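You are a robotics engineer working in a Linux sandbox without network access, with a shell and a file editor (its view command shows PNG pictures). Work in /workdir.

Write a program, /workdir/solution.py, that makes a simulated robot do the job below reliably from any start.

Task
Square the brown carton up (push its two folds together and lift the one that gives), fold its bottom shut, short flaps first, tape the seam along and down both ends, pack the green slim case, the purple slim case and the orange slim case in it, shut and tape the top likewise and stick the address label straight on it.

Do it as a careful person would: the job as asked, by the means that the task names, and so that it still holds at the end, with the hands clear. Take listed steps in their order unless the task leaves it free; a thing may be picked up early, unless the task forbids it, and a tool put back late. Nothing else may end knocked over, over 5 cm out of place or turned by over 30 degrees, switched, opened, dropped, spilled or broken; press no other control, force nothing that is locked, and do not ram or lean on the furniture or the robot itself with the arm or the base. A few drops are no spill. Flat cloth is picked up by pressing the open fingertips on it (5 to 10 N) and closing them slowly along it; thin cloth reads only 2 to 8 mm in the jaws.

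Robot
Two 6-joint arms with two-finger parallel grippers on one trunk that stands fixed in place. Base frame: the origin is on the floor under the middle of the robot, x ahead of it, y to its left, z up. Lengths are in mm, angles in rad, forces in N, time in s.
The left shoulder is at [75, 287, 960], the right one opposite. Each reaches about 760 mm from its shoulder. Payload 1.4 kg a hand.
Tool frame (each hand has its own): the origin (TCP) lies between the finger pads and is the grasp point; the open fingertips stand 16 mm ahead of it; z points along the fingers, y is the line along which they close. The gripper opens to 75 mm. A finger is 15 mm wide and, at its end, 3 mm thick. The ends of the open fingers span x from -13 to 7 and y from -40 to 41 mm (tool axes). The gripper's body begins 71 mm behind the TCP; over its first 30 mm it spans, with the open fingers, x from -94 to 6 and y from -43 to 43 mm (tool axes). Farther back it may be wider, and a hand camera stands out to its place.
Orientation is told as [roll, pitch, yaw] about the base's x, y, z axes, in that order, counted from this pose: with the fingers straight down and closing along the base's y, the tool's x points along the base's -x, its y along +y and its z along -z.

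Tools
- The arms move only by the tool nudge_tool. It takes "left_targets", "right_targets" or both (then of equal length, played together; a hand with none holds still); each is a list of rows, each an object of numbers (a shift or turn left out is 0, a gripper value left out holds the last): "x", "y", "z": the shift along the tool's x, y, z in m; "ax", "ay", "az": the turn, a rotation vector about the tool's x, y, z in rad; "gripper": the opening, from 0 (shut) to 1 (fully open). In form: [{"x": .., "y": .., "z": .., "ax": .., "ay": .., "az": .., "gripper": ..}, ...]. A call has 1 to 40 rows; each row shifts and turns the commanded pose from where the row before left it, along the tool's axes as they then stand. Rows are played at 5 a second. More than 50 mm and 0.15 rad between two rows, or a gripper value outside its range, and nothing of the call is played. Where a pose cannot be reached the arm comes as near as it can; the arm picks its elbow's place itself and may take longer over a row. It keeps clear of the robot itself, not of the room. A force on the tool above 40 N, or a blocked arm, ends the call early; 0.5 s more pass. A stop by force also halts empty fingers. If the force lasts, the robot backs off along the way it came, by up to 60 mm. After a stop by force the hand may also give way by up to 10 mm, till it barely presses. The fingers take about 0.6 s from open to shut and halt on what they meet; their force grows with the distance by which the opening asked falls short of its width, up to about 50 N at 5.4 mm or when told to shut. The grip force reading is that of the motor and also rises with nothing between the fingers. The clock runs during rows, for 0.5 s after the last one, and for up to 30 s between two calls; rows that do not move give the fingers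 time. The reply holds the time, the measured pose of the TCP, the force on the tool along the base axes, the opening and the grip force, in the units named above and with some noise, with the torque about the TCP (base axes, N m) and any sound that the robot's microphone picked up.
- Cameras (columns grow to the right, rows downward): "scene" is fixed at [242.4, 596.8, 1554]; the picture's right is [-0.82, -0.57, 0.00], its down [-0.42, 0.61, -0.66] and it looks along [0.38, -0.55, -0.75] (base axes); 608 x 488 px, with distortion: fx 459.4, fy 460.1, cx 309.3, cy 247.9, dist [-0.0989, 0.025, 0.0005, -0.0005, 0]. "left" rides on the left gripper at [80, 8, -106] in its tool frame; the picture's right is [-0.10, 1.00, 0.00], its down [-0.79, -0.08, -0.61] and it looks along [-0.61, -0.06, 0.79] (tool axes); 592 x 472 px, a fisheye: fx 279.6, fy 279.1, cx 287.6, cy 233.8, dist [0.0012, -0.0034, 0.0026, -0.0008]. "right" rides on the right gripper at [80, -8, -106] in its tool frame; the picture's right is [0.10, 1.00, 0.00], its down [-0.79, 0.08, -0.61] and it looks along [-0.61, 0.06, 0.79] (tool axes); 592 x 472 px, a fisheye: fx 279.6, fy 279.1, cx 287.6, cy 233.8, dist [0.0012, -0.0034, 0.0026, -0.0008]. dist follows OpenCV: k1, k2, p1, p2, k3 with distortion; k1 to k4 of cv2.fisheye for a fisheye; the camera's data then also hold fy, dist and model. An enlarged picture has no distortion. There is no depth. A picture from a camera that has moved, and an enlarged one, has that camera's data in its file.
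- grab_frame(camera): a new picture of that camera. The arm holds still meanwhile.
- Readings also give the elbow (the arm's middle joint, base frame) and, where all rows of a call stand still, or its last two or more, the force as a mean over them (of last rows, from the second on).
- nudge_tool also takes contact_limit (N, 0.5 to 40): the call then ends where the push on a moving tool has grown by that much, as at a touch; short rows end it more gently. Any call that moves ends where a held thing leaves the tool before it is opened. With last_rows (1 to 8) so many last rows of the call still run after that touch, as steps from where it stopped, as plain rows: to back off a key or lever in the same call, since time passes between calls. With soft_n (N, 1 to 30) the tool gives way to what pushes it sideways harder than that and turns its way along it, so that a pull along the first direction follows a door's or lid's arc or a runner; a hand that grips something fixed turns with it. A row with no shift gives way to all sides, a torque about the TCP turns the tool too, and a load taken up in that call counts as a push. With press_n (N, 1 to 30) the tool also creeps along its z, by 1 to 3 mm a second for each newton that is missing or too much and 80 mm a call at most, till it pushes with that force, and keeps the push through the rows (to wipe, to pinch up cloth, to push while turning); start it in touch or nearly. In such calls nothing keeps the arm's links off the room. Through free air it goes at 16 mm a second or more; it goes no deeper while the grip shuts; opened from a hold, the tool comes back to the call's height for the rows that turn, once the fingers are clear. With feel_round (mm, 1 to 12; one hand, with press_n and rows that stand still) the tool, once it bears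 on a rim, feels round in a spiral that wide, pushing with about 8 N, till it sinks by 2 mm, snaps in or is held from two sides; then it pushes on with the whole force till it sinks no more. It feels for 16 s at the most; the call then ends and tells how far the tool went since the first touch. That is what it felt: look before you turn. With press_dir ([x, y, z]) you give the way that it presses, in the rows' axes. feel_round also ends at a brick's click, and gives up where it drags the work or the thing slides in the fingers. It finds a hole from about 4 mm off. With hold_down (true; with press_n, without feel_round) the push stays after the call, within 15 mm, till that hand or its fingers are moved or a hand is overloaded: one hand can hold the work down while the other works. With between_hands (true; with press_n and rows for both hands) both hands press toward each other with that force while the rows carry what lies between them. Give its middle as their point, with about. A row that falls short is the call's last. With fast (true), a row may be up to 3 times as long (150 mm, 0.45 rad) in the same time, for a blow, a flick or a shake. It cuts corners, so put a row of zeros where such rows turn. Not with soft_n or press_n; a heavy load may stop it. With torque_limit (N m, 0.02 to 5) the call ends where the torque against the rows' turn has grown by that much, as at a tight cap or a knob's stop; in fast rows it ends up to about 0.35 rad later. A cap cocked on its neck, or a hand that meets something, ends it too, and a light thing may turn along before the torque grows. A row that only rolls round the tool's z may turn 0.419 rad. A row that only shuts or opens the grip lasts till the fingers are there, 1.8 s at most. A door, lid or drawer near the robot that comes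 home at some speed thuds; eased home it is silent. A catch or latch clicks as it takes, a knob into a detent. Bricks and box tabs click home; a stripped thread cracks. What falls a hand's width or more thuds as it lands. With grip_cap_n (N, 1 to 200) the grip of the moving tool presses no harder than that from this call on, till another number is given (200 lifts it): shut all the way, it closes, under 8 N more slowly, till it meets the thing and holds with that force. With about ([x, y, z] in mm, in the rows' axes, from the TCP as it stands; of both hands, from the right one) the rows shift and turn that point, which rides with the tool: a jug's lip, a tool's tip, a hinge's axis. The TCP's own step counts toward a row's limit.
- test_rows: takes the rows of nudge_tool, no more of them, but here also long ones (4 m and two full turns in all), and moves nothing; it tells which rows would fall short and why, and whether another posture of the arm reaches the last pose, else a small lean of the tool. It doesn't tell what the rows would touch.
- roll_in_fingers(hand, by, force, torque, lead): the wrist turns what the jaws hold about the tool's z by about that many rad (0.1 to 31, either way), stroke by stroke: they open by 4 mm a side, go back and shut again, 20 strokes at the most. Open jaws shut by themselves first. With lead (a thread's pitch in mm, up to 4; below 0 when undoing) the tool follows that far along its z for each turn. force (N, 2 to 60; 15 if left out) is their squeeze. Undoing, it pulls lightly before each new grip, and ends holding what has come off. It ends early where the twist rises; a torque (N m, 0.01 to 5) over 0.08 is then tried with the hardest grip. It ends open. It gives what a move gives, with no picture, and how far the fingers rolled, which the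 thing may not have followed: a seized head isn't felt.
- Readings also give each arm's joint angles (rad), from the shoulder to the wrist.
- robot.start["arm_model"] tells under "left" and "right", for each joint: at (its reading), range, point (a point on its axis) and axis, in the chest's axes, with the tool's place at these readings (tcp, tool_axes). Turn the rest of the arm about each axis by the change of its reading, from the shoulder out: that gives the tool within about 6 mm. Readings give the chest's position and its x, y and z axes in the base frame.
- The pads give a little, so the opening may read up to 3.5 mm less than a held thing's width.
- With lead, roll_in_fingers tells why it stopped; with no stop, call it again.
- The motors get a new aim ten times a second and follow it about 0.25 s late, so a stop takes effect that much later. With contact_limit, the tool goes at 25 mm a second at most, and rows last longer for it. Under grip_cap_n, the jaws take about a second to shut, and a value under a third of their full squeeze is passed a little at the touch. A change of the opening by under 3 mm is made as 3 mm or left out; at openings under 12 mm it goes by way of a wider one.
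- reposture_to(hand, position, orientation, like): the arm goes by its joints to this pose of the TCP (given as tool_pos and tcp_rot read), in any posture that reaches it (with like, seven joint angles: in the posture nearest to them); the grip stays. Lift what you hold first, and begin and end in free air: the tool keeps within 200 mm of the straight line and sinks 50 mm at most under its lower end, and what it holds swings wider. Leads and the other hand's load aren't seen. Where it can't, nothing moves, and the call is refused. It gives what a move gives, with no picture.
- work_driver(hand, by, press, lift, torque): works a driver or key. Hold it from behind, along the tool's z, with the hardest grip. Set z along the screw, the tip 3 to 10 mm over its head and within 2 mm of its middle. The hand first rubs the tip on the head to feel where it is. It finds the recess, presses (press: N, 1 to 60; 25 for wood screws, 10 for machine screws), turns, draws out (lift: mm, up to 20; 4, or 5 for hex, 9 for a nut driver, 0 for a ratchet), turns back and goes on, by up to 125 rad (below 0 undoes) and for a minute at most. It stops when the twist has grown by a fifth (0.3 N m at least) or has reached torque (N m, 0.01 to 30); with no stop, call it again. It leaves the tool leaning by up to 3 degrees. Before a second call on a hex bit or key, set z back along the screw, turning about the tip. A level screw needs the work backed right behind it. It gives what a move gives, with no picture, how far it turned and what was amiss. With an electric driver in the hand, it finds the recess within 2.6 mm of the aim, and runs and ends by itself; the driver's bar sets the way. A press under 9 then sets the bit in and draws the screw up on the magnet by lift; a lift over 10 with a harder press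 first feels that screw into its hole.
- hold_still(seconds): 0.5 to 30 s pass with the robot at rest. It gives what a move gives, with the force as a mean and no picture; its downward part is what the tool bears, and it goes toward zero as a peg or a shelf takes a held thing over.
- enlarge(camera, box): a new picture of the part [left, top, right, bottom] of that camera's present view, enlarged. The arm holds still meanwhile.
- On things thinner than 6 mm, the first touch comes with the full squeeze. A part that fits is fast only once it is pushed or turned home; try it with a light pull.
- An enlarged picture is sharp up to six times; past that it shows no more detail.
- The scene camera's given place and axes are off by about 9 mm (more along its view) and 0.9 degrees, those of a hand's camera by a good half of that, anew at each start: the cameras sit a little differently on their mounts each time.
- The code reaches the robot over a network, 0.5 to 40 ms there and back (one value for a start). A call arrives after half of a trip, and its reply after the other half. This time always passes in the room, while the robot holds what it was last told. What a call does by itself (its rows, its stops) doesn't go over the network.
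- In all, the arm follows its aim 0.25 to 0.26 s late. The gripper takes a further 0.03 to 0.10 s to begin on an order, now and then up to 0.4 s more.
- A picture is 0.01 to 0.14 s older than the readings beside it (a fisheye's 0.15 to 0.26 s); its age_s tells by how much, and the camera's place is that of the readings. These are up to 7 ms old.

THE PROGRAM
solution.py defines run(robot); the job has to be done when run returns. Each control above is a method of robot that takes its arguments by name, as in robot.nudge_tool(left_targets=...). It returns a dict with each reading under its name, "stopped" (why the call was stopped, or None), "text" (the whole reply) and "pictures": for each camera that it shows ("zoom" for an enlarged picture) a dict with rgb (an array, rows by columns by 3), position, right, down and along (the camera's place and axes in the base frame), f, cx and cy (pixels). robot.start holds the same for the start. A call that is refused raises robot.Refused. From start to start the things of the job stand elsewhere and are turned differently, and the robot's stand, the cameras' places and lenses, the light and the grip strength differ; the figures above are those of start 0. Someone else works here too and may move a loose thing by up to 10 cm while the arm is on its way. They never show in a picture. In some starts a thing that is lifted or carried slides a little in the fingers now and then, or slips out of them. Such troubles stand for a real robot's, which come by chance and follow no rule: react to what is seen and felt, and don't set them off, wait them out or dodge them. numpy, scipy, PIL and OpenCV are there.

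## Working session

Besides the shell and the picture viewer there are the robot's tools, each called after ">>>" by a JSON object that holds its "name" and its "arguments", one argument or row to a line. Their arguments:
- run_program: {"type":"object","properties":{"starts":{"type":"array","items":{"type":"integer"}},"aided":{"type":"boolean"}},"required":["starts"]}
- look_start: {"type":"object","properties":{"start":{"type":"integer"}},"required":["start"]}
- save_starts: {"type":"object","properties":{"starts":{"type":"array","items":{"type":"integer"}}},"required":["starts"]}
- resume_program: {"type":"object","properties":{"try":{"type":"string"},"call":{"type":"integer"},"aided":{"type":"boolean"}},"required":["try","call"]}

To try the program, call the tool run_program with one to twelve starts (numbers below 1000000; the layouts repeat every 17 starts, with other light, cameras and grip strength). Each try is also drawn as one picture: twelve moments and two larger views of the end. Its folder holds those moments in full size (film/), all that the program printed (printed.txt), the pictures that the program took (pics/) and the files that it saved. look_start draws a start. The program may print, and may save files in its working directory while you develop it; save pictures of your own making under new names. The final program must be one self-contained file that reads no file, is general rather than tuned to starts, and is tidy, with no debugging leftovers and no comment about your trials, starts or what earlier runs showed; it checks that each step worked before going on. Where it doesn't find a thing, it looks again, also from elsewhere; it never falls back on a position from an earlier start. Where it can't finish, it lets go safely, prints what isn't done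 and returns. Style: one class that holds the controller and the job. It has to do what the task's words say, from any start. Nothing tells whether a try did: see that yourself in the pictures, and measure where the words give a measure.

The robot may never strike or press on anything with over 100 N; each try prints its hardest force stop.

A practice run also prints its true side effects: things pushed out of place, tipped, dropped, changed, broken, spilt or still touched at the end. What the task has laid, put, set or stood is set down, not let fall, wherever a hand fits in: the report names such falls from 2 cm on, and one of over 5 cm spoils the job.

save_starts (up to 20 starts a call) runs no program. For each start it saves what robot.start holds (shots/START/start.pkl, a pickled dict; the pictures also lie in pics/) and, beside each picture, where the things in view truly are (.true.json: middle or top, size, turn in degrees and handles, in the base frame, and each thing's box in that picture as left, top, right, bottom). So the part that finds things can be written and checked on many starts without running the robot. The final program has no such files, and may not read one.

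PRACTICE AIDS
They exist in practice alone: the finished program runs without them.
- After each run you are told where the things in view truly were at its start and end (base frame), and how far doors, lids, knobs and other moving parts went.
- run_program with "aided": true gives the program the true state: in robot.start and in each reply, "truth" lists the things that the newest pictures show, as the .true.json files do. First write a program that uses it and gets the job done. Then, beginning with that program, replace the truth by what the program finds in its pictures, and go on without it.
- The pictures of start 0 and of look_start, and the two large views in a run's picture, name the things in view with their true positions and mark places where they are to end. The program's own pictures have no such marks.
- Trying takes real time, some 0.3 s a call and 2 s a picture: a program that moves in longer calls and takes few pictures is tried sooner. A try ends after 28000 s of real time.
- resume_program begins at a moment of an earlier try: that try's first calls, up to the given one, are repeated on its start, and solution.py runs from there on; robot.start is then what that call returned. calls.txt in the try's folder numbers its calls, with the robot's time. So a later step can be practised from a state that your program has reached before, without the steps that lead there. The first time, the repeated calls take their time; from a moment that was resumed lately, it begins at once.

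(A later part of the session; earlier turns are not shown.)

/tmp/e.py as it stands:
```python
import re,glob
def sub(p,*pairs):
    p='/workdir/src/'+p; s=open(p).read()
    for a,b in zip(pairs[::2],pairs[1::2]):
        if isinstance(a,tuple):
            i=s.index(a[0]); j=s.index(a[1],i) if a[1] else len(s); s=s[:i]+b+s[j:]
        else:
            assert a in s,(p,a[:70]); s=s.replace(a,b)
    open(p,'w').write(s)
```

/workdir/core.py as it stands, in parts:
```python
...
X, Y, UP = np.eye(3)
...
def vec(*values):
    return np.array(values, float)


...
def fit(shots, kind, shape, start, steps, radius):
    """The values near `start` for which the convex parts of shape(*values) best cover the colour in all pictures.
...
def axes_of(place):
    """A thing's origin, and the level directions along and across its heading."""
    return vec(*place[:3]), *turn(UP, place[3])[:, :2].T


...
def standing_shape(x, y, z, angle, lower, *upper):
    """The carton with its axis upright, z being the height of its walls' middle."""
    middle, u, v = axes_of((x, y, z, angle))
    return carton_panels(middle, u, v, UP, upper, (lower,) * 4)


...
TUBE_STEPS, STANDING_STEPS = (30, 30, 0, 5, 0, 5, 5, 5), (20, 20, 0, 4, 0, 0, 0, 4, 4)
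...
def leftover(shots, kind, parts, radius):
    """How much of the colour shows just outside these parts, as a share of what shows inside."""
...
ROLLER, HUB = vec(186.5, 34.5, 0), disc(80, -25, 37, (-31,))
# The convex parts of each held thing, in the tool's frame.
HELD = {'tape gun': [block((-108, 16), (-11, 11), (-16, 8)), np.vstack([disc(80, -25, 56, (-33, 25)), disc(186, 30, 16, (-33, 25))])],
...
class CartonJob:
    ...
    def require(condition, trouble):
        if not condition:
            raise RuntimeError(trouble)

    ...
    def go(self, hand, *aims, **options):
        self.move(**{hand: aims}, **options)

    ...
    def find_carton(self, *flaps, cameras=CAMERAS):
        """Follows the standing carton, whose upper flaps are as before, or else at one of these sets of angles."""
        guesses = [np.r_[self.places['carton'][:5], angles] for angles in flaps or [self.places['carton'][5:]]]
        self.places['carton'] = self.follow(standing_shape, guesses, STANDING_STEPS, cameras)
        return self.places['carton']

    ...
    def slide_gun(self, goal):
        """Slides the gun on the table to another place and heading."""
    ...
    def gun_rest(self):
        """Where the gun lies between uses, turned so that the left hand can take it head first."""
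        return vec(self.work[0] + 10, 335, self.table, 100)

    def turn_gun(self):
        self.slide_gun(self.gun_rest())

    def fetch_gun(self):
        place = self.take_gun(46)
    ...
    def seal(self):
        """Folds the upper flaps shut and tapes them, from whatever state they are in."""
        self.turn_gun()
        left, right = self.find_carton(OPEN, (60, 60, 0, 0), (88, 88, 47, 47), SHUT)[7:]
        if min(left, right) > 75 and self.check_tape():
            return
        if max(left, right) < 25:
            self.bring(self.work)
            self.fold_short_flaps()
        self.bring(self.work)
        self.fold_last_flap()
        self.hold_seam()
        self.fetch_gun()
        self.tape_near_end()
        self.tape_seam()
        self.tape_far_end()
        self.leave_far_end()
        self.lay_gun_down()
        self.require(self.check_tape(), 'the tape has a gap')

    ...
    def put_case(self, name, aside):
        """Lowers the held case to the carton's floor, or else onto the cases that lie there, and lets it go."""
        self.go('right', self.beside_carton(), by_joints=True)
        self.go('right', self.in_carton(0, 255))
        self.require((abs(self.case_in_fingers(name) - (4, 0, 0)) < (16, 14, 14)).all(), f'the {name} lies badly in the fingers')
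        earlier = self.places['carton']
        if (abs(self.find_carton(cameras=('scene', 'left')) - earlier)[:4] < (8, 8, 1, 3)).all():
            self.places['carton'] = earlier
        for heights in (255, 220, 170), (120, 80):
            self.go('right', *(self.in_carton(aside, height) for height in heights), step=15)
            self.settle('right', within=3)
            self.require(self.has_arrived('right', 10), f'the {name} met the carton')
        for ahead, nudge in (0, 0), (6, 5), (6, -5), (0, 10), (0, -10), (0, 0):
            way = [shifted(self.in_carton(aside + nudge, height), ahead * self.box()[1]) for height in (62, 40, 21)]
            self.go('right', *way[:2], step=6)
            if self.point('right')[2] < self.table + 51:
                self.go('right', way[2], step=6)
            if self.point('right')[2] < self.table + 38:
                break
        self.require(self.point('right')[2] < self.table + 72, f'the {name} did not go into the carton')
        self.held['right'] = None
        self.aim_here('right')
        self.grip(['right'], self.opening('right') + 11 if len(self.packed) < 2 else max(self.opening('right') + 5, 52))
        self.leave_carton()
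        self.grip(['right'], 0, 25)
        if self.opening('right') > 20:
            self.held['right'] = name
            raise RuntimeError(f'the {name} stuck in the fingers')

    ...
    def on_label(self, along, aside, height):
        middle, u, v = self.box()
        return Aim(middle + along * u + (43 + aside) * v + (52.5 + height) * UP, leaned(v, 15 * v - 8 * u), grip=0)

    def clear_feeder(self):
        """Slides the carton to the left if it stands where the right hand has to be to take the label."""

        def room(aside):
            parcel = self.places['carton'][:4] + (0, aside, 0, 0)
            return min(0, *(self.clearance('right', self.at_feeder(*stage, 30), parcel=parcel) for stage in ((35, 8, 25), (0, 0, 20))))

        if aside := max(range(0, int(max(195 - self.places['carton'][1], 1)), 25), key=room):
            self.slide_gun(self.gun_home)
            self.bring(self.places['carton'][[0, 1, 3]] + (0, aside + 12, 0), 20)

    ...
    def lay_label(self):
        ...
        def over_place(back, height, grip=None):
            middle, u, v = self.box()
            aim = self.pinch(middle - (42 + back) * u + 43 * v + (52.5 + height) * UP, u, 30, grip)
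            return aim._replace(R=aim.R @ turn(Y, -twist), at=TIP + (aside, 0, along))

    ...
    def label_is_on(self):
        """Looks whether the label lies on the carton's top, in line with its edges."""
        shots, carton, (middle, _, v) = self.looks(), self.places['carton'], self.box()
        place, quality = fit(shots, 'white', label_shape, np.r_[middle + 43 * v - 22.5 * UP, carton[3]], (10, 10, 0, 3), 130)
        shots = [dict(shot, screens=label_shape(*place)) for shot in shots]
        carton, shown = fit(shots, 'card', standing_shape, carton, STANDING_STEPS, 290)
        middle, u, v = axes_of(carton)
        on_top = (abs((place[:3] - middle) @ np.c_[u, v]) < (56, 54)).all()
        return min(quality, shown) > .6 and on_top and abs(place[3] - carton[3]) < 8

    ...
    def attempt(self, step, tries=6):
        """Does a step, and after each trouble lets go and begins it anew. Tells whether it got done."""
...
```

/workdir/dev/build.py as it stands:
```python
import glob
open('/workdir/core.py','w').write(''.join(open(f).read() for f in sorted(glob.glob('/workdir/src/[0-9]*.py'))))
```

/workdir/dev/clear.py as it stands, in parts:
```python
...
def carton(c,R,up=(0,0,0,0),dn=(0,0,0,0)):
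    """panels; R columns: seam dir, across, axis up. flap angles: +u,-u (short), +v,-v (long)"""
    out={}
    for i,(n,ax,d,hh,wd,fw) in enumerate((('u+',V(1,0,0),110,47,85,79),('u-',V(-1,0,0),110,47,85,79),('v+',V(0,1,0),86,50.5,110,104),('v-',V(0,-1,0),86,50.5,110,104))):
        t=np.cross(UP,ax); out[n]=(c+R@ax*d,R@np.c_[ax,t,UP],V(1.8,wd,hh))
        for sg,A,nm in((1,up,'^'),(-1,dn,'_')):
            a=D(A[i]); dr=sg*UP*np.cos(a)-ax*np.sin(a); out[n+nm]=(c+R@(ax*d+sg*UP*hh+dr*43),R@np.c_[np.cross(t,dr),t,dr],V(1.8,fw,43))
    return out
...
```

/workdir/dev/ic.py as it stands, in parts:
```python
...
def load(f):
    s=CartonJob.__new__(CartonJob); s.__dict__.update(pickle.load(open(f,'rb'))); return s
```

View /tmp/m.png

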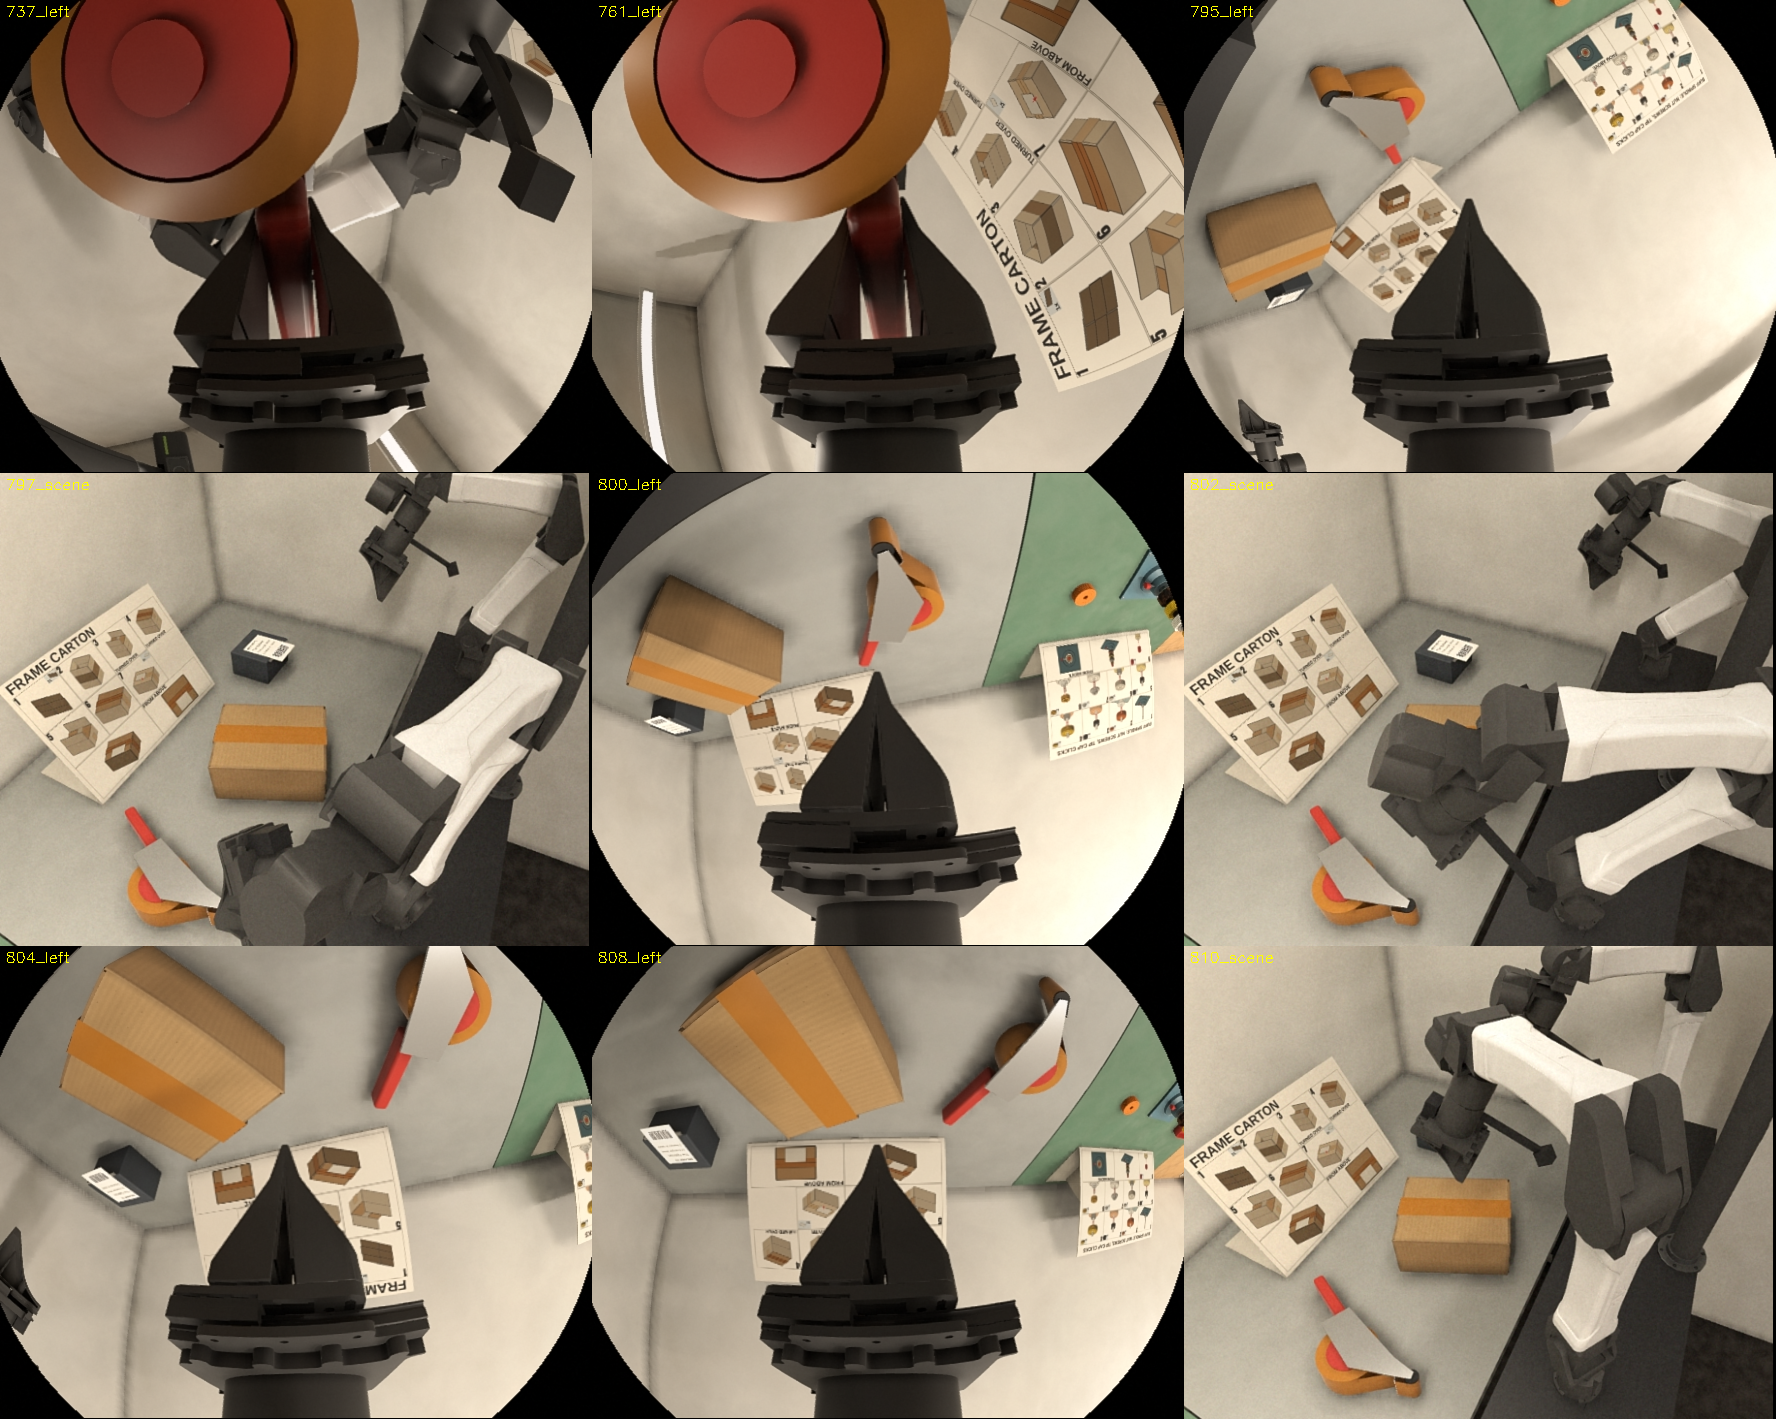

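```bash
cd /workdir; cat dev/tv.py | head -30; for d in $(ls -d runs/1[0-3][0-9]_* ); do if [ -f $d/trace.txt ]; then n=$(grep -c "label in fingers" $d/trace.txt); [ $n -gt 0 ] && echo -n "$d:$n "; fi; done; echo; grep -n "def bring" -A22 src/*.py | cut -d- -f3-
```

```text
import sys,glob,pickle,re; sys.path.insert(0,'/workdir')
from core import *
import core; sys.modules['core_used']=core
def shots_of(run,where):
    T=open(f'/workdir/runs/{run}/trace.txt').read()
    F=[(int(n),eval(v),t) for n,v,t in re.findall(r'follow#(\d+) standing_shape (\[[^\]]*\]).*?(TRUE.*)',T)]
    for f in sorted(glob.glob(f'/workdir/runs/{run}/p*.pkl'),key=lambda f:int(re.findall(r'/p(\d+)_',f)[0])):
        n=int(re.findall(r'/p(\d+)_',f)[0]); k=[x for x in F if x[0]<=n]
        if not k or n-k[-1][0]>20: continue
        s=pickle.load(open(f,'rb'))
        if re.search(where,s['where']): yield n,s,k[-1][1],k[-1][2]
def over(s,top,u,v):
    im=s['rgb'].copy()
    for out,along,places in(-u,-UP,(12,26,40)),(UP,u,range(-100,101,20)),(u,-UP,(12,26,40)):
        for p in places:
            c=top+113.5*u*(out@u)+along*p
            if unit(s['place']-c)@out>.2+.4*out[2]:
                for a in(0,48,-48):
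                    g=plane(c+a*v,along,v,3,10,2); q=project(s,np.array([g[0,0],g[0,-1],g[-1,-1],g[-1,0]]))
                    cv2.polylines(im,[q.astype(np.int32)],True,(0,255,255) if a else(0,255,0),1)
    return im
if __name__=='__main__':
    o=[]
    for n,s,pl,t in shots_of('137_start134','^check_tape|^g.*check_tape'):
        if s['camera']=='right' and len(o)<3:
            m,u,v=axes_of(pl); print(n,pl,t,s['where']); o.append(over(s,m+52.5*UP,u,v))
    k=0
    for n,s,pl,t in shots_of('137_start216','tape_is_up'):
        if k<3 and (s['camera']=='right' or k==2):
            m,u,v=axes_of(pl); m[2]=928; o.append(cv2.resize(over(s,m,u,v),(592,472))); k+=1
runs/123_start69:1 runs/132_start205:1 runs/132_start208:1 runs/132_start210:1 runs/132_start219:1 
src/6_open.py:210:    def bring(self, to, within=14):
        """Moves the standing carton to this place and heading."""
        for _ in range(4):
            place = self.find_carton()
            if length(place[:2] - to[:2]) < within and abs(place[3] - to[2]) < .3 * within:
                return
            (self.carry if max(place[7:]) < 25 else self.shove)(to)
            self.park(*HANDS)
            self.places['carton'][[0, 1, 3]] = to
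        raise RuntimeError('the carton could not be set in its place')

    def carry(self, to):
        """Carries the carton by its upright long flaps, and bends them out a little so that the short ones pass."""

        def ends(place, up=0., grip=None):
            middle, u, v = axes_of(place)
            tops = {hand: middle - 15 * u + SIDE[hand] * v * (86 - 74 * sin(bent)) + UP * (50.5 + 74 * cos(bent) + up)
                    for hand, bent in zip(HANDS, place[7:])}
            return {hand: Aim(top, leaned(-u, -35 * u + 3 * SIDE[hand] * v), ZERO, grip=grip) for hand, top in tops.items()}

        place = self.come_to(self.find_carton, lambda found: ends(found, 65, 44))
        goal = np.r_[to[:2], place[2], to[2], place[4:]]
        self.together(ends(place, 35), ends(place), step=12)
```

```bash
cd /workdir; python3 dev/build.py; cat > /tmp/lb.py <<'E'
import sys,glob,pickle,re; sys.path[:0]=['/workdir','/workdir/dev']
from core import *
import core; sys.modules['core_used']=core
np.set_printoptions(precision=1,suppress=True)
for run in sorted(glob.glob('/workdir/runs/*/trace.txt')):
    T=open(run).read()
    if 'label in fingers' not in T: continue
    d=run[:-9]
    F=[(int(n),eval(v),t) for n,v,t in re.findall(r'follow#(\d+) standing_shape (\[[^\]]*\]).*?(TRUE.*)',T)]
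    fs=sorted(glob.glob(d+'p*.pkl'),key=lambda f:int(re.findall(r'/p(\d+)_',f)[0]))[-30:]
    sh=[(int(re.findall(r'/p(\d+)_',f)[0]),pickle.load(open(f,'rb'))) for f in fs]
    sh=[(n,s) for n,s in sh if 'label_in_fingers' in s['where']][:2]
    if len(sh)<2: continue
    k=[x for x in F if x[0]<=sh[0][0]][-1]; g=np.array(k[1],float); shots=[s for n,s in sh]
    try: tr=np.array(eval(re.findall(r'\[[^\]]*\]',k[2])[0]),float)
    except Exception: continue
    _,u,v=axes_of(tr); o=[]
    for ss in shots,shots[:1],shots[1:]:
        p,q=fit(ss,'card',standing_shape,g,STANDING_STEPS,290); l=leftover(ss,'card',standing_shape(*p),290)
        o.append('%s q%.2f l%.2f'%(vec((p-0)[:3]@u-tr[:3]@u,p[:3]@v-tr[:3]@v,p[3]-tr[3]),q,l))
    print(d.split('/')[-2],'before',vec((g[:3]-tr[:3])@u,(g[:3]-tr[:3])@v,g[3]-tr[3]),'both|scene|left',*o,sep=' | ')
E
python3 /tmp/lb.py
```

```text
123_start69 | before | [-6.5 10.4  2. ] | both|scene|left | [-6.5 10.4  1.8] q0.95 l0.00 | [-6.3  7.6  2.9] q0.72 l0.00 | [-6.5 10.4  1.8] q0.95 l0.00
132_start205 | before | [ 0.7 27.7  1. ] | both|scene|left | [ 3.2 27.1  1. ] q0.91 l0.00 | [ 0.4 24.4  1.1] q0.98 l0.00 | [ 3.5 27.7  1. ] q0.90 l0.00
132_start208 | before | [-5.   1.1  0. ] | both|scene|left | [-2.8  2.9 -0.5] q0.93 l0.00 | [-3.8  0.6 -0.4] q0.96 l0.00 | [-2.1  4.6  0.2] q0.91 l0.00
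132_start210 | before | [-7.1 -1.  -1. ] | both|scene|left | [-7.4 -1.5 -1.4] q0.96 l0.00 | [-6.3 -0.7 -1.6] q0.97 l0.00 | [-7.7 -2.1 -1. ] q0.97 l0.00
132_start219 | before | [-2.3 -8.9 -1. ] | both|scene|left | [ 0.5 -4.8 -1.2] q0.88 l0.00 | [-2.3 -8.9 -0.5] q0.97 l0.00 | [ 1.1 -2.2 -0.6] q0.84 l0.00
```

```bash
cd /workdir/dev; python3 - <<'E'
from e import *
sub('8_tape.py','''        self.turn_gun()
        left, right =''','''        gun_ready = self.attempt(lambda: self.slide_gun(self.gun_rest()), tries=2)
        left, right =''','''            return
        if max(left, right) < 25:''','''            return
        self.require(gun_ready, 'the tape gun is not at hand')
        if max(left, right) < 25:''','''    def turn_gun(self):
        self.slide_gun(self.gun_rest())

''','')
sub('91_label.py','(43 + aside) * v','(LABEL_ASIDE + aside) * v','u + 43 * v + (52.5','u + LABEL_ASIDE * v + (52.5','middle + 43 * v - 22.5','middle + LABEL_ASIDE * v - 22.5',
'''            self.slide_gun(self.gun_home)
''','''            self.attempt(lambda: self.slide_gun(self.gun_home), tries=2)
''',
'''        self.find_carton(cameras=('scene', 'left'))
        self.go('left', self.on_label(120, -40, 125), by_joints=True, rest=2)
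''','''        self.find_carton(cameras=('scene', 'left'))
        self.go('left', self.on_label(120, -37, 125), by_joints=True, rest=2)
        self.find_carton(cameras=('scene', 'left'))
''')
sub('2_shapes.py','''# The convex parts of each held thing''','''# How far to the left of the seam the label's middle is laid.
LABEL_ASIDE = 40
# The convex parts of each held thing''')
E
cd ..; grep -n "turn_gun" src/*.py; python3 dev/build.py; python3 -m pyflakes core.py 2>&1 | head; diff core.py dev/clean138.py; cat src/6_open.py | sed -n 200,260p; sed -n 1,242p src/90_pack.py
```

```text
python3.13: No module named pyflakes
540,541d539
< # How far to the left of the seam the label's middle is laid.
< LABEL_ASIDE = 40
1362a1361,1363
>     def turn_gun(self):
>         self.slide_gun(self.gun_rest())
> 
1531c1532
<         gun_ready = self.attempt(lambda: self.slide_gun(self.gun_rest()), tries=2)
---
>         self.turn_gun()
1535d1535
<         self.require(gun_ready, 'the tape gun is not at hand')
1808c1808
<         return Aim(middle + along * u + (LABEL_ASIDE + aside) * v + (52.5 + height) * UP, leaned(v, 15 * v - 8 * u), grip=0)
---
>         return Aim(middle + along * u + (43 + aside) * v + (52.5 + height) * UP, leaned(v, 15 * v - 8 * u), grip=0)
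1818c1818
<             self.attempt(lambda: self.slide_gun(self.gun_home), tries=2)
---
>             self.slide_gun(self.gun_home)
1861c1861
<             aim = self.pinch(middle - (42 + back) * u + LABEL_ASIDE * v + (52.5 + height) * UP, u, 30, grip)
---
>             aim = self.pinch(middle - (42 + back) * u + 43 * v + (52.5 + height) * UP, u, 30, grip)
1867,1868c1867
<         self.go('left', self.on_label(120, -37, 125), by_joints=True, rest=2)
<         self.find_carton(cameras=('scene', 'left'))
---
>         self.go('left', self.on_label(120, -40, 125), by_joints=True, rest=2)
1898c1897
<         place, quality = fit(shots, 'white', label_shape, np.r_[middle + LABEL_ASIDE * v - 22.5 * UP, carton[3]], (10, 10, 0, 3), 130)
---
>         place, quality = fit(shots, 'white', label_shape, np.r_[middle + 43 * v - 22.5 * UP, carton[3]], (10, 10, 0, 3), 130)
            self.drag_flat()
            self.square()
        if 'carton' not in self.places or self.lies_open(0):
            self.stand_up()
        self.find_carton()

    def grip_flaps(self, *hands):
        self.grip(hands, 0, 20)
        self.require(all(self.opening(hand) > 1 for hand in hands), 'a hand missed its flap')

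    def bring(self, to, within=14):
        """Moves the standing carton to this place and heading."""
        for _ in range(4):
            place = self.find_carton()
            if length(place[:2] - to[:2]) < within and abs(place[3] - to[2]) < .3 * within:
                return
            (self.carry if max(place[7:]) < 25 else self.shove)(to)
            self.park(*HANDS)
            self.places['carton'][[0, 1, 3]] = to
        raise RuntimeError('the carton could not be set in its place')

    def carry(self, to):
        """Carries the carton by its upright long flaps, and bends them out a little so that the short ones pass."""

        def ends(place, up=0., grip=None):
            middle, u, v = axes_of(place)
            tops = {hand: middle - 15 * u + SIDE[hand] * v * (86 - 74 * sin(bent)) + UP * (50.5 + 74 * cos(bent) + up)
                    for hand, bent in zip(HANDS, place[7:])}
            return {hand: Aim(top, leaned(-u, -35 * u + 3 * SIDE[hand] * v), ZERO, grip=grip) for hand, top in tops.items()}

        place = self.come_to(self.find_carton, lambda found: ends(found, 65, 44))
        goal = np.r_[to[:2], place[2], to[2], place[4:]]
        self.together(ends(place, 35), ends(place), step=12)
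        self.grip_flaps(*HANDS)
        self.together(ends(place, 10), *(ends(place + share * (goal - place), 10) for share in (.33, .67, 1)), step=12)
        self.settle(*HANDS, within=5)
        self.together(ends(goal, -1), step=6)
        self.grip(HANDS, 40)
        upright, v = np.r_[goal[:7], 0, 0], axes_of(goal)[2]
        self.together({hand: shifted(aim, 35 * SIDE[hand] * v, force=2.5 * SIDE[hand] * v) for hand, aim in ends(upright).items()},
                      step=10, rest=3)
        self.together(ends(upright), ends(upright, 60), step=15)

    def pinched(self, place, along, height, wide=0., force=0.):
        """Both closed fingertips on the long walls of the carton at this place and heading."""
        spot, u, v = axes_of((*place[:2], self.table + height, place[2]))
        return {hand: Aim(spot + along * u + (90 + wide) * SIDE[hand] * v,
                          self.tilted(hand, v, 43, pitch) @ turn(UP, -SIDE[hand] * 10), TIP, -force * SIDE[hand] * v, 0)
                for hand, pitch in zip(HANDS, (5, 35))}

    def shove(self, to):
        """Slides the carton between two fingertips; its folded flaps keep it square."""
        height = self.places['carton'][2] - self.table + 20
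        first = self.come_to(lambda: self.find_carton()[[0, 1, 3]], lambda found: self.pinched(found, 0, height + 90, 55))
        self.together(self.pinched(first, 0, height, 30), self.pinched(first, 0, height, 10))
        self.settle(*HANDS, within=2.5)
        self.together(*(self.pinched(first + share * (to - first), 0, height, 0, 3.5) for share in (0, .33, .67, 1)), step=6, swing=2)
        self.together(self.pinched(to, 0, height), self.pinched(to, 0, height + 8, 35), self.pinched(to, 0, height + 100, 60), step=15)

    # ---- Turning the carton over and packing it ----

    def turn_over(self):
        """Pinches the long walls under the carton's centre of weight and lifts, so that it swings onto its bottom."""
        pinched = self.pinched
        first = self.come_to(lambda: self.find_carton(SHUT)[[0, 1, 3]], lambda found: pinched(found, -16, 200, 55))
        last = vec(max(self.work[0] - 25, self.packing[0]), *self.packing[1:])
        self.together(pinched(first, -16, 102, 30), pinched(first, -16, 102, 10))
        self.settle(*HANDS, within=2.5)
        self.together(pinched(first, -16, 102, 0, 2), pinched(first, -16, 102, 0, 9), step=5)
        self.require(abs(length(self.point('left') - self.point('right')) - 180) < 12, 'the fingertips missed the walls')
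        for height in (130, 160, 190):
            self.together(pinched(first, -16, height, 0, 9), step=8, rest=2)
            self.require(length(self.point('left') - self.point('right')) > 168, 'the fingertips slid off the walls')
        self.together(pinched((first + last) / 2, -22, 190, 0, 9), pinched(last, -30, 180, 0, 9), step=8, swing=3, rest=4)
        self.together(*(pinched(last, along, height, 0, 9) for along, height in ((-30, 135), (-8, 112), (16, 84))), step=6)
        self.together(pinched(last, 16, 86, 0, 1), pinched(last, 16, 95, 35), pinched(last, 0, 210, 60), step=15)
        self.park(*HANDS)
        self.places['carton'] = vec(*last[:2], self.table + 52.3, last[2], 90, 0, 0, 0, 0)

    def tape_is_up(self):
        """Whether the carton's top shows tape and is lit, as its inside is not."""
        top, u, v = self.box()
        top[2] = self.table + 189
        shots = self.look_down(top)
        red = np.log(shots[-1]['rgb'][..., 0] + np.float32(3)) - np.float32(shots[-1]['table'][0])
        light = np.median(sample(shots[-1], red, plane(top, u, v, 80, 50, 4)))
        return light + np.median(tape_shown(shots, top, u, v)[1]) > .18

    def set_upright(self):
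        """Turns the carton onto its taped bottom, from whichever side it stands or lies on."""
        if not self.lies_open(90):
            self.places['carton'][[2, 4]] = self.table + 136.5, 0
            self.find_carton(SHUT)
            if self.tape_is_up():
                self.turn_over()
        if self.lies_open(90):
            self.stand_up()
        self.places['carton'][[2, 4]] = self.table + 52.3, 90
        self.find_carton(OPEN)
        self.require(not self.tape_is_up(), 'the carton did not turn over')

    def on_case(self, place, height=0., grip=None, along=22, least=0):
        """The right hand on a lying case, leaned toward its shoulder or away from the stand no more than it has to be."""
        middle, ahead, _ = axes_of(place)
        middle[2] = self.table + 16 + height
        back = unit((60 - middle[0], -300 - middle[1], 0))
        ahead *= np.sign(ahead @ (.6 * back - Y))
        (*_, low), (*_, high) = self.joint_range('right')
        if not low + .06 < inverse('right', middle + along * ahead, leaned(ahead))[5] < high - .06:
            ahead = -ahead
        spot = middle + along * ahead
        body = block((-95, 7), (-60, 60), (-86,)) @ leaned(ahead, least * back).T + spot
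        away = X * np.clip(.7 * (176 - body[:, 0].min()), 0, 24)
        return self.roomiest('right', [Aim(spot, leaned(ahead, lean * back + away), TIP, grip=grip)
                                       for lean in range(least, 46, 2)], .05)

    def is_at_hand(self, place, leeway=0):
        """Whether the hand reaches a case here unstretched, clear of the label's feeder and of the carton being packed."""
        aim = self.on_case(place, 0, 68)
        stretched = aim.R[0, 2] > 0 and aim.R[2, 2] > -cos(7 + leeway)
        return not stretched and self.clearance('right', aim, 'address label', carton=self.upright_at(self.packing)) > 6 - leeway

    def upright_at(self, spot):
        return vec(*spot[:2], self.table + 52.3, spot[2])

    def on_top(self, place, angle, height):
        """A fingertip at this height over a case, the hand's camera heading at `angle`."""
        return self.on_case(np.r_[place[:3], angle], 22 + height, 0, 0, 16)

    def drag_case(self, name, goal_for, angle=-90):
        """Slides a case, by one fingertip on its top, from its place to goal_for(place)."""
        place = self.come_to(lambda: self.find(name), lambda found: {'right': self.on_top(found, angle, 90)})
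        goal = goal_for(place)
        way = (goal - place) / max(length(goal - place), 1)
        place = place - 4 * way
        self.go('right', self.on_top(place, angle, 90), by_joints=True)
        self.go('right', self.on_top(place, angle, 12))
        self.settle('right', within=3)
        self.touch({'right': self.on_top(place, angle, -4)}, -UP, 5)
        self.places[name] = goal
        start, end = self.aim['right'], self.on_top(goal - 4 * way, angle, self.point('right')[2] - self.table - 38)
        R = end.R if end.R[:, 0] @ start.R[:, 0] > 0 else start.R
        self.go('right', shifted(end, R=R, force=2 * way[:3] - 5 * UP), step=8)
        self.lift_off('right', by=100 * UP)
        self.park('right')

    def draw_case(self, name):
        """Draws a case toward the right shoulder till it is at hand. The carton makes way as far as it has to."""

        def goal_for(place):
            back = (60 - place[0]) * ramp(place[0] - self.front, 50, 130)
            ways = [unit((back, -300 - place[1] - swerve * max(place[1] + 190 - self.packing[1], 0), 0, 0)) for swerve in (3, 2, 1, .3)]
            return max((place + way * np.clip(self.reach_to(place) - 470, 45, 110) for way in ways),
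                       key=lambda goal: min(self.gap(case_shape(*goal), 'address label'), 8))

        def room(spot, angle):
            carton, place = self.upright_at(spot), self.places[name]
            aims = [self.on_top(at, angle, height) for at in (place, goal_for(place)) for height in (0, 90)]
            return min(20, 4 * self.gap(standing_shape(*carton, 90, *OPEN), 'tape gun'),
                       *(min(self.clearance('right', aim, carton=carton), 500 * self.slack('right', aim)) for aim in aims))

        for _ in range(8):
            if self.is_at_hand(self.find(name)):
                return
            here = self.find_carton()[[0, 1, 3]]
            choices = [(vec(self.packing[0], y, 0), angle) for y in (110, 140, 170) for angle in (-90, -120)]
            spot, angle = (here, -90) if room(here, -90) > 9 else max(choices, key=lambda choice: room(*choice))
            self.bring(spot, 18)
            self.drag_case(name, goal_for, angle)

    @staticmethod
    def reach_to(place):
        return length(place[:2] - (60, -300))

    def in_carton(self, aside, height, grip=None):
        """The right hand's fingertips at this height over the table, its body and camera clear of the carton's flaps."""
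        middle, u, v = self.box()
        pitch, ahead = (np.interp(height, (70, 120, 170, 220), column) for column in ((-2, 3, 13, 20), (-7, -2, 8, 8)))
        middle[2] = self.table + height
        lean = np.interp(aside, (-36, -10, 10, 38), (12, 0, 0, -7))
        return self.roomiest('right', [Aim(middle + (ahead + min(2.5 * more, 13)) * u + aside * v,
                                           leaned(-u, lean * v - (pitch + more) * u), grip=grip) for more in range(0, 16, 2)], .03)

    def take_case(self, name):
        self.draw_case(name)
        self.bring(self.packing, 25)
        place = self.come_to(lambda: self.find(name), lambda found: {'right': self.on_case(found, 110, 68)})
        self.require(self.is_at_hand(place, 6), f'the {name} lies out of reach')
        self.go('right', self.on_case(place, 110), by_joints=True)
        self.straddle('right', self.on_case(place, 35, 68), self.on_case(place, 0, 68), name)
        self.grip(['right'], 0, 25)
        self.require(33 < self.opening('right') < 58, f'the hand missed the {name}')
        self.held['right'] = name
        self.go('right', self.on_case(place, 30), self.on_case(place, 90), step=15)

    def case_in_fingers(self, name):
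        """How far the held case has shifted along its length and out of the fingers, and how far it has tipped."""
        p, R = forward('right', self.joints('right'))
        shots = [dict(shot, screens=[]) for shot in self.looks()]
        fits = [fit(shots, THINGS[name][0], lambda *sits: [held_case(*sits) @ R.T + p], (along, 0, 0), (10, 4, 4), 150)
                for along in (0, -40, 40)]
        sits, quality = max(fits, key=lambda found: found[1] - .002 * abs(found[0]).sum())
        return sits if quality > .4 else ZERO

    def beside_carton(self):
        _, u, v = self.box()
        return shifted(self.in_carton(0, 255), -200 * v - 40 * u)

    def put_case_back(self, name):
        self.go('right', self.beside_carton(), by_joints=True)
        along, deep, _ = self.case_in_fingers(name)
        aims = [self.on_case(self.places[name], height + max(deep, 0), along=22 - along) for height in (120, 25, -2, 110)]
        self.go('right', aims[0], by_joints=True)
        self.go('right', *aims[1:3], step=10)
        self.grip(['right'], 68)
        self.go('right', aims[3])

    def put_case(self, name, aside):
        """Lowers the held case to the carton's floor, or else onto the cases that lie there, and lets it go."""
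        self.go('right', self.beside_carton(), by_joints=True)
        self.go('right', self.in_carton(0, 255))
        self.require((abs(self.case_in_fingers(name) - (4, 0, 0)) < (16, 14, 14)).all(), f'the {name} lies badly in the fingers')
        earlier = self.places['carton']
        if (abs(self.find_carton(cameras=('scene', 'left')) - earlier)[:4] < (8, 8, 1, 3)).all():
            self.places['carton'] = earlier
        for heights in (255, 220, 170), (120, 80):
            self.go('right', *(self.in_carton(aside, height) for height in heights), step=15)
            self.settle('right', within=3)
            self.require(self.has_arrived('right', 10), f'the {name} met the carton')
        for ahead, nudge in (0, 0), (6, 5), (6, -5), (0, 10), (0, -10), (0, 0):
            way = [shifted(self.in_carton(aside + nudge, height), ahead * self.box()[1]) for height in (62, 40, 21)]
            self.go('right', *way[:2], step=6)
            if self.point('right')[2] < self.table + 51:
                self.go('right', way[2], step=6)
            if self.point('right')[2] < self.table + 38:
                break
        self.require(self.point('right')[2] < self.table + 72, f'the {name} did not go into the carton')
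        self.held['right'] = None
        self.aim_here('right')
        self.grip(['right'], self.opening('right') + 11 if len(self.packed) < 2 else max(self.opening('right') + 5, 52))
        self.leave_carton()
        self.grip(['right'], 0, 25)
        if self.opening('right') > 20:
            self.held['right'] = name
            raise RuntimeError(f'the {name} stuck in the fingers')

    def leave_carton(self):
        """Takes the right hand up out of the carton, if it is in it."""
        along, aside, _ = self.on_carton('right')
        if abs(along) < 100 and abs(aside) < 75:
            for heights, grip in ((62, 110), None), ((140, 170, 220), None if self.held['right'] else 0):
                if heights := [height for height in heights if self.table + height > self.point('right')[2]]:
                    self.go('right', *(self.in_carton(aside, height, grip) for height in heights), step=14)

    def look_inside(self):
        """Notes which cases lie on the carton's floor, and how far to the left of its middle."""
        self.go('right', self.in_carton(0, 255, 0), by_joints=True)
        self.go('right', self.in_carton(0, 225), rest=2)
        shot, (middle, u, v) = self.look('right'), self.box()
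        starts = [np.r_[(middle + 15 * u + aside * v)[:2], self.table + 7, self.places['carton'][3]] for aside in (-55, 0, 55)]
        for name in CASES:
            place, quality = max((fit([shot], THINGS[name][0], case_shape, start, (8, 8, 0, 4), 130) for start in starts),
                                 key=lambda found: found[1])
            if quality > .4 and (abs((place[:3] - middle) @ np.c_[u, v]) < (70, 85)).all():
                self.packed[name] = (place[:3] - middle) @ v
        return sorted(self.packed.values())

    def spread_cases(self, aside):
        """Goes down beside the packed cases and opens the fingers in the middle, which pushes the cases to the walls."""
        self.go('right', *(self.in_carton(aside, height, 0) for height in (170, 120, 55)))
        self.settle('right', within=2)
        self.go('right', self.in_carton(aside, 19), step=8)
        if self.point('right')[2] < self.table + 34:
            self.go('right', *(self.in_carton(0, 21, opening) for opening in (20, 35, 48, 56)), rest=4)
            self.grip(['right'], 45)
        self.leave_carton()

    def pack(self):
        """Lays a case along each long wall and the third one between them."""
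        for name in CASES:
            if name not in self.packed and self.gap(case_shape(*self.places[name]), carton=self.upright_at(self.packing)) < 5:
                self.draw_case(name)
        self.bring(self.packing)
        spreads = 0
        for _ in range(7):
            taken = self.look_inside()
            if len(taken) == 3:
                return self.park('right')
            if spreads < 2 and len(taken) == 2 and 62 < taken[1] - taken[0] < 111:
                self.spread_cases(np.mean(taken))
                spreads += 1
            elif spreads < 2 and len(taken) == 1 and abs(taken[0]) < 24:
                self.spread_cases(-36 if taken[0] > 0 else 38)
                spreads += 1
            else:
                name = min(set(CASES) - set(self.packed), key=lambda name: self.reach_to(self.places[name]))
                self.park('right')
                self.take_case(name)
                self.put_case(name, np.mean(taken) if len(taken) == 2 else -36 if taken and taken[0] > 0 else 38)
        raise RuntimeError('the cases did not all go in')
```

```bash
cd /workdir/dev; python3 - <<'E'
from e import *
sub('91_label.py','''        self.find_carton(cameras=('scene', 'left'))
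        self.go('left', self.on_label(120, -37, 125)''','''        self.go('left', self.on_label(120, -37, 125)''',
'''        place, quality = fit(shots, 'white', label_shape, np.r_[middle + LABEL_ASIDE * v - 22.5 * UP, carton[3]], (10, 10, 0, 3), 130)
''','''        meant = np.r_[middle + LABEL_ASIDE * v - 22.5 * UP, carton[3]]
        place, quality = fit(shots, 'white', label_shape, meant, (10, 10, 0, 3), 130)
''')
E
cd ..; python3 dev/build.py; cp core.py solution.py; cp core.py dev/clean139.py; rm -rf src139; cp -r src src139; python3 -c "import solution; print(solution.LABEL_ASIDE, solution.TROUBLES)"; awk '{ if (length($0)>m) m=length($0) } END {print m}' solution.py; grep -n "def lay_label" -A18 solution.py; grep -n "def seal" -A12 solution.py
```

```text
40 (<class 'RuntimeError'>, <class 'ValueError'>, <class 'cv2.error'>)
137
1855:    def lay_label(self):
1856-        """Lays the label along the seam on the left flap, far end first."""
1857-        aside = along = twist = 0.
1858-
1859-        def over_place(back, height, grip=None):
1860-            middle, u, v = self.box()
1861-            aim = self.pinch(middle - (42 + back) * u + LABEL_ASIDE * v + (52.5 + height) * UP, u, 30, grip)
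1862-            return aim._replace(R=aim.R @ turn(Y, -twist), at=TIP + (aside, 0, along))
1863-
1864-        self.find_carton(SHUT, cameras=('scene', 'left'))
1865-        self.go('right', shifted(over_place(0, 115), -130 * self.box()[2]), over_place(0, 95))
1866-        self.go('left', self.on_label(120, -37, 125), by_joints=True, rest=2)
1867-        self.find_carton(cameras=('scene', 'left'))
1868-        aside, along, twist = self.label_in_fingers()
1869-        self.go('right', over_place(-12, 80))
1870-        self.settle('right', within=1.5)
1871-        self.go('right', over_place(-14, 58), over_place(-4, 35), over_place(0, 14), step=8)
1872-        self.go('left', self.on_label(35, 30, 70), by_joints=True)
1873-        self.touch({'left': self.on_label(35, 0, 10)}, -UP, 6)
1529:    def seal(self):
1530-        """Folds the upper flaps shut and tapes them, from whatever state they are in."""
1531-        gun_ready = self.attempt(lambda: self.slide_gun(self.gun_rest()), tries=2)
1532-        left, right = self.find_carton(OPEN, (60, 60, 0, 0), (88, 88, 47, 47), SHUT)[7:]
1533-        if min(left, right) > 75 and self.check_tape():
1534-            return
1535-        self.require(gun_ready, 'the tape gun is not at hand')
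1536-        if max(left, right) < 25:
1537-            self.bring(self.work)
1538-            self.fold_short_flaps()
1539-        self.bring(self.work)
1540-        self.fold_last_flap()
1541-        self.hold_seam()
```

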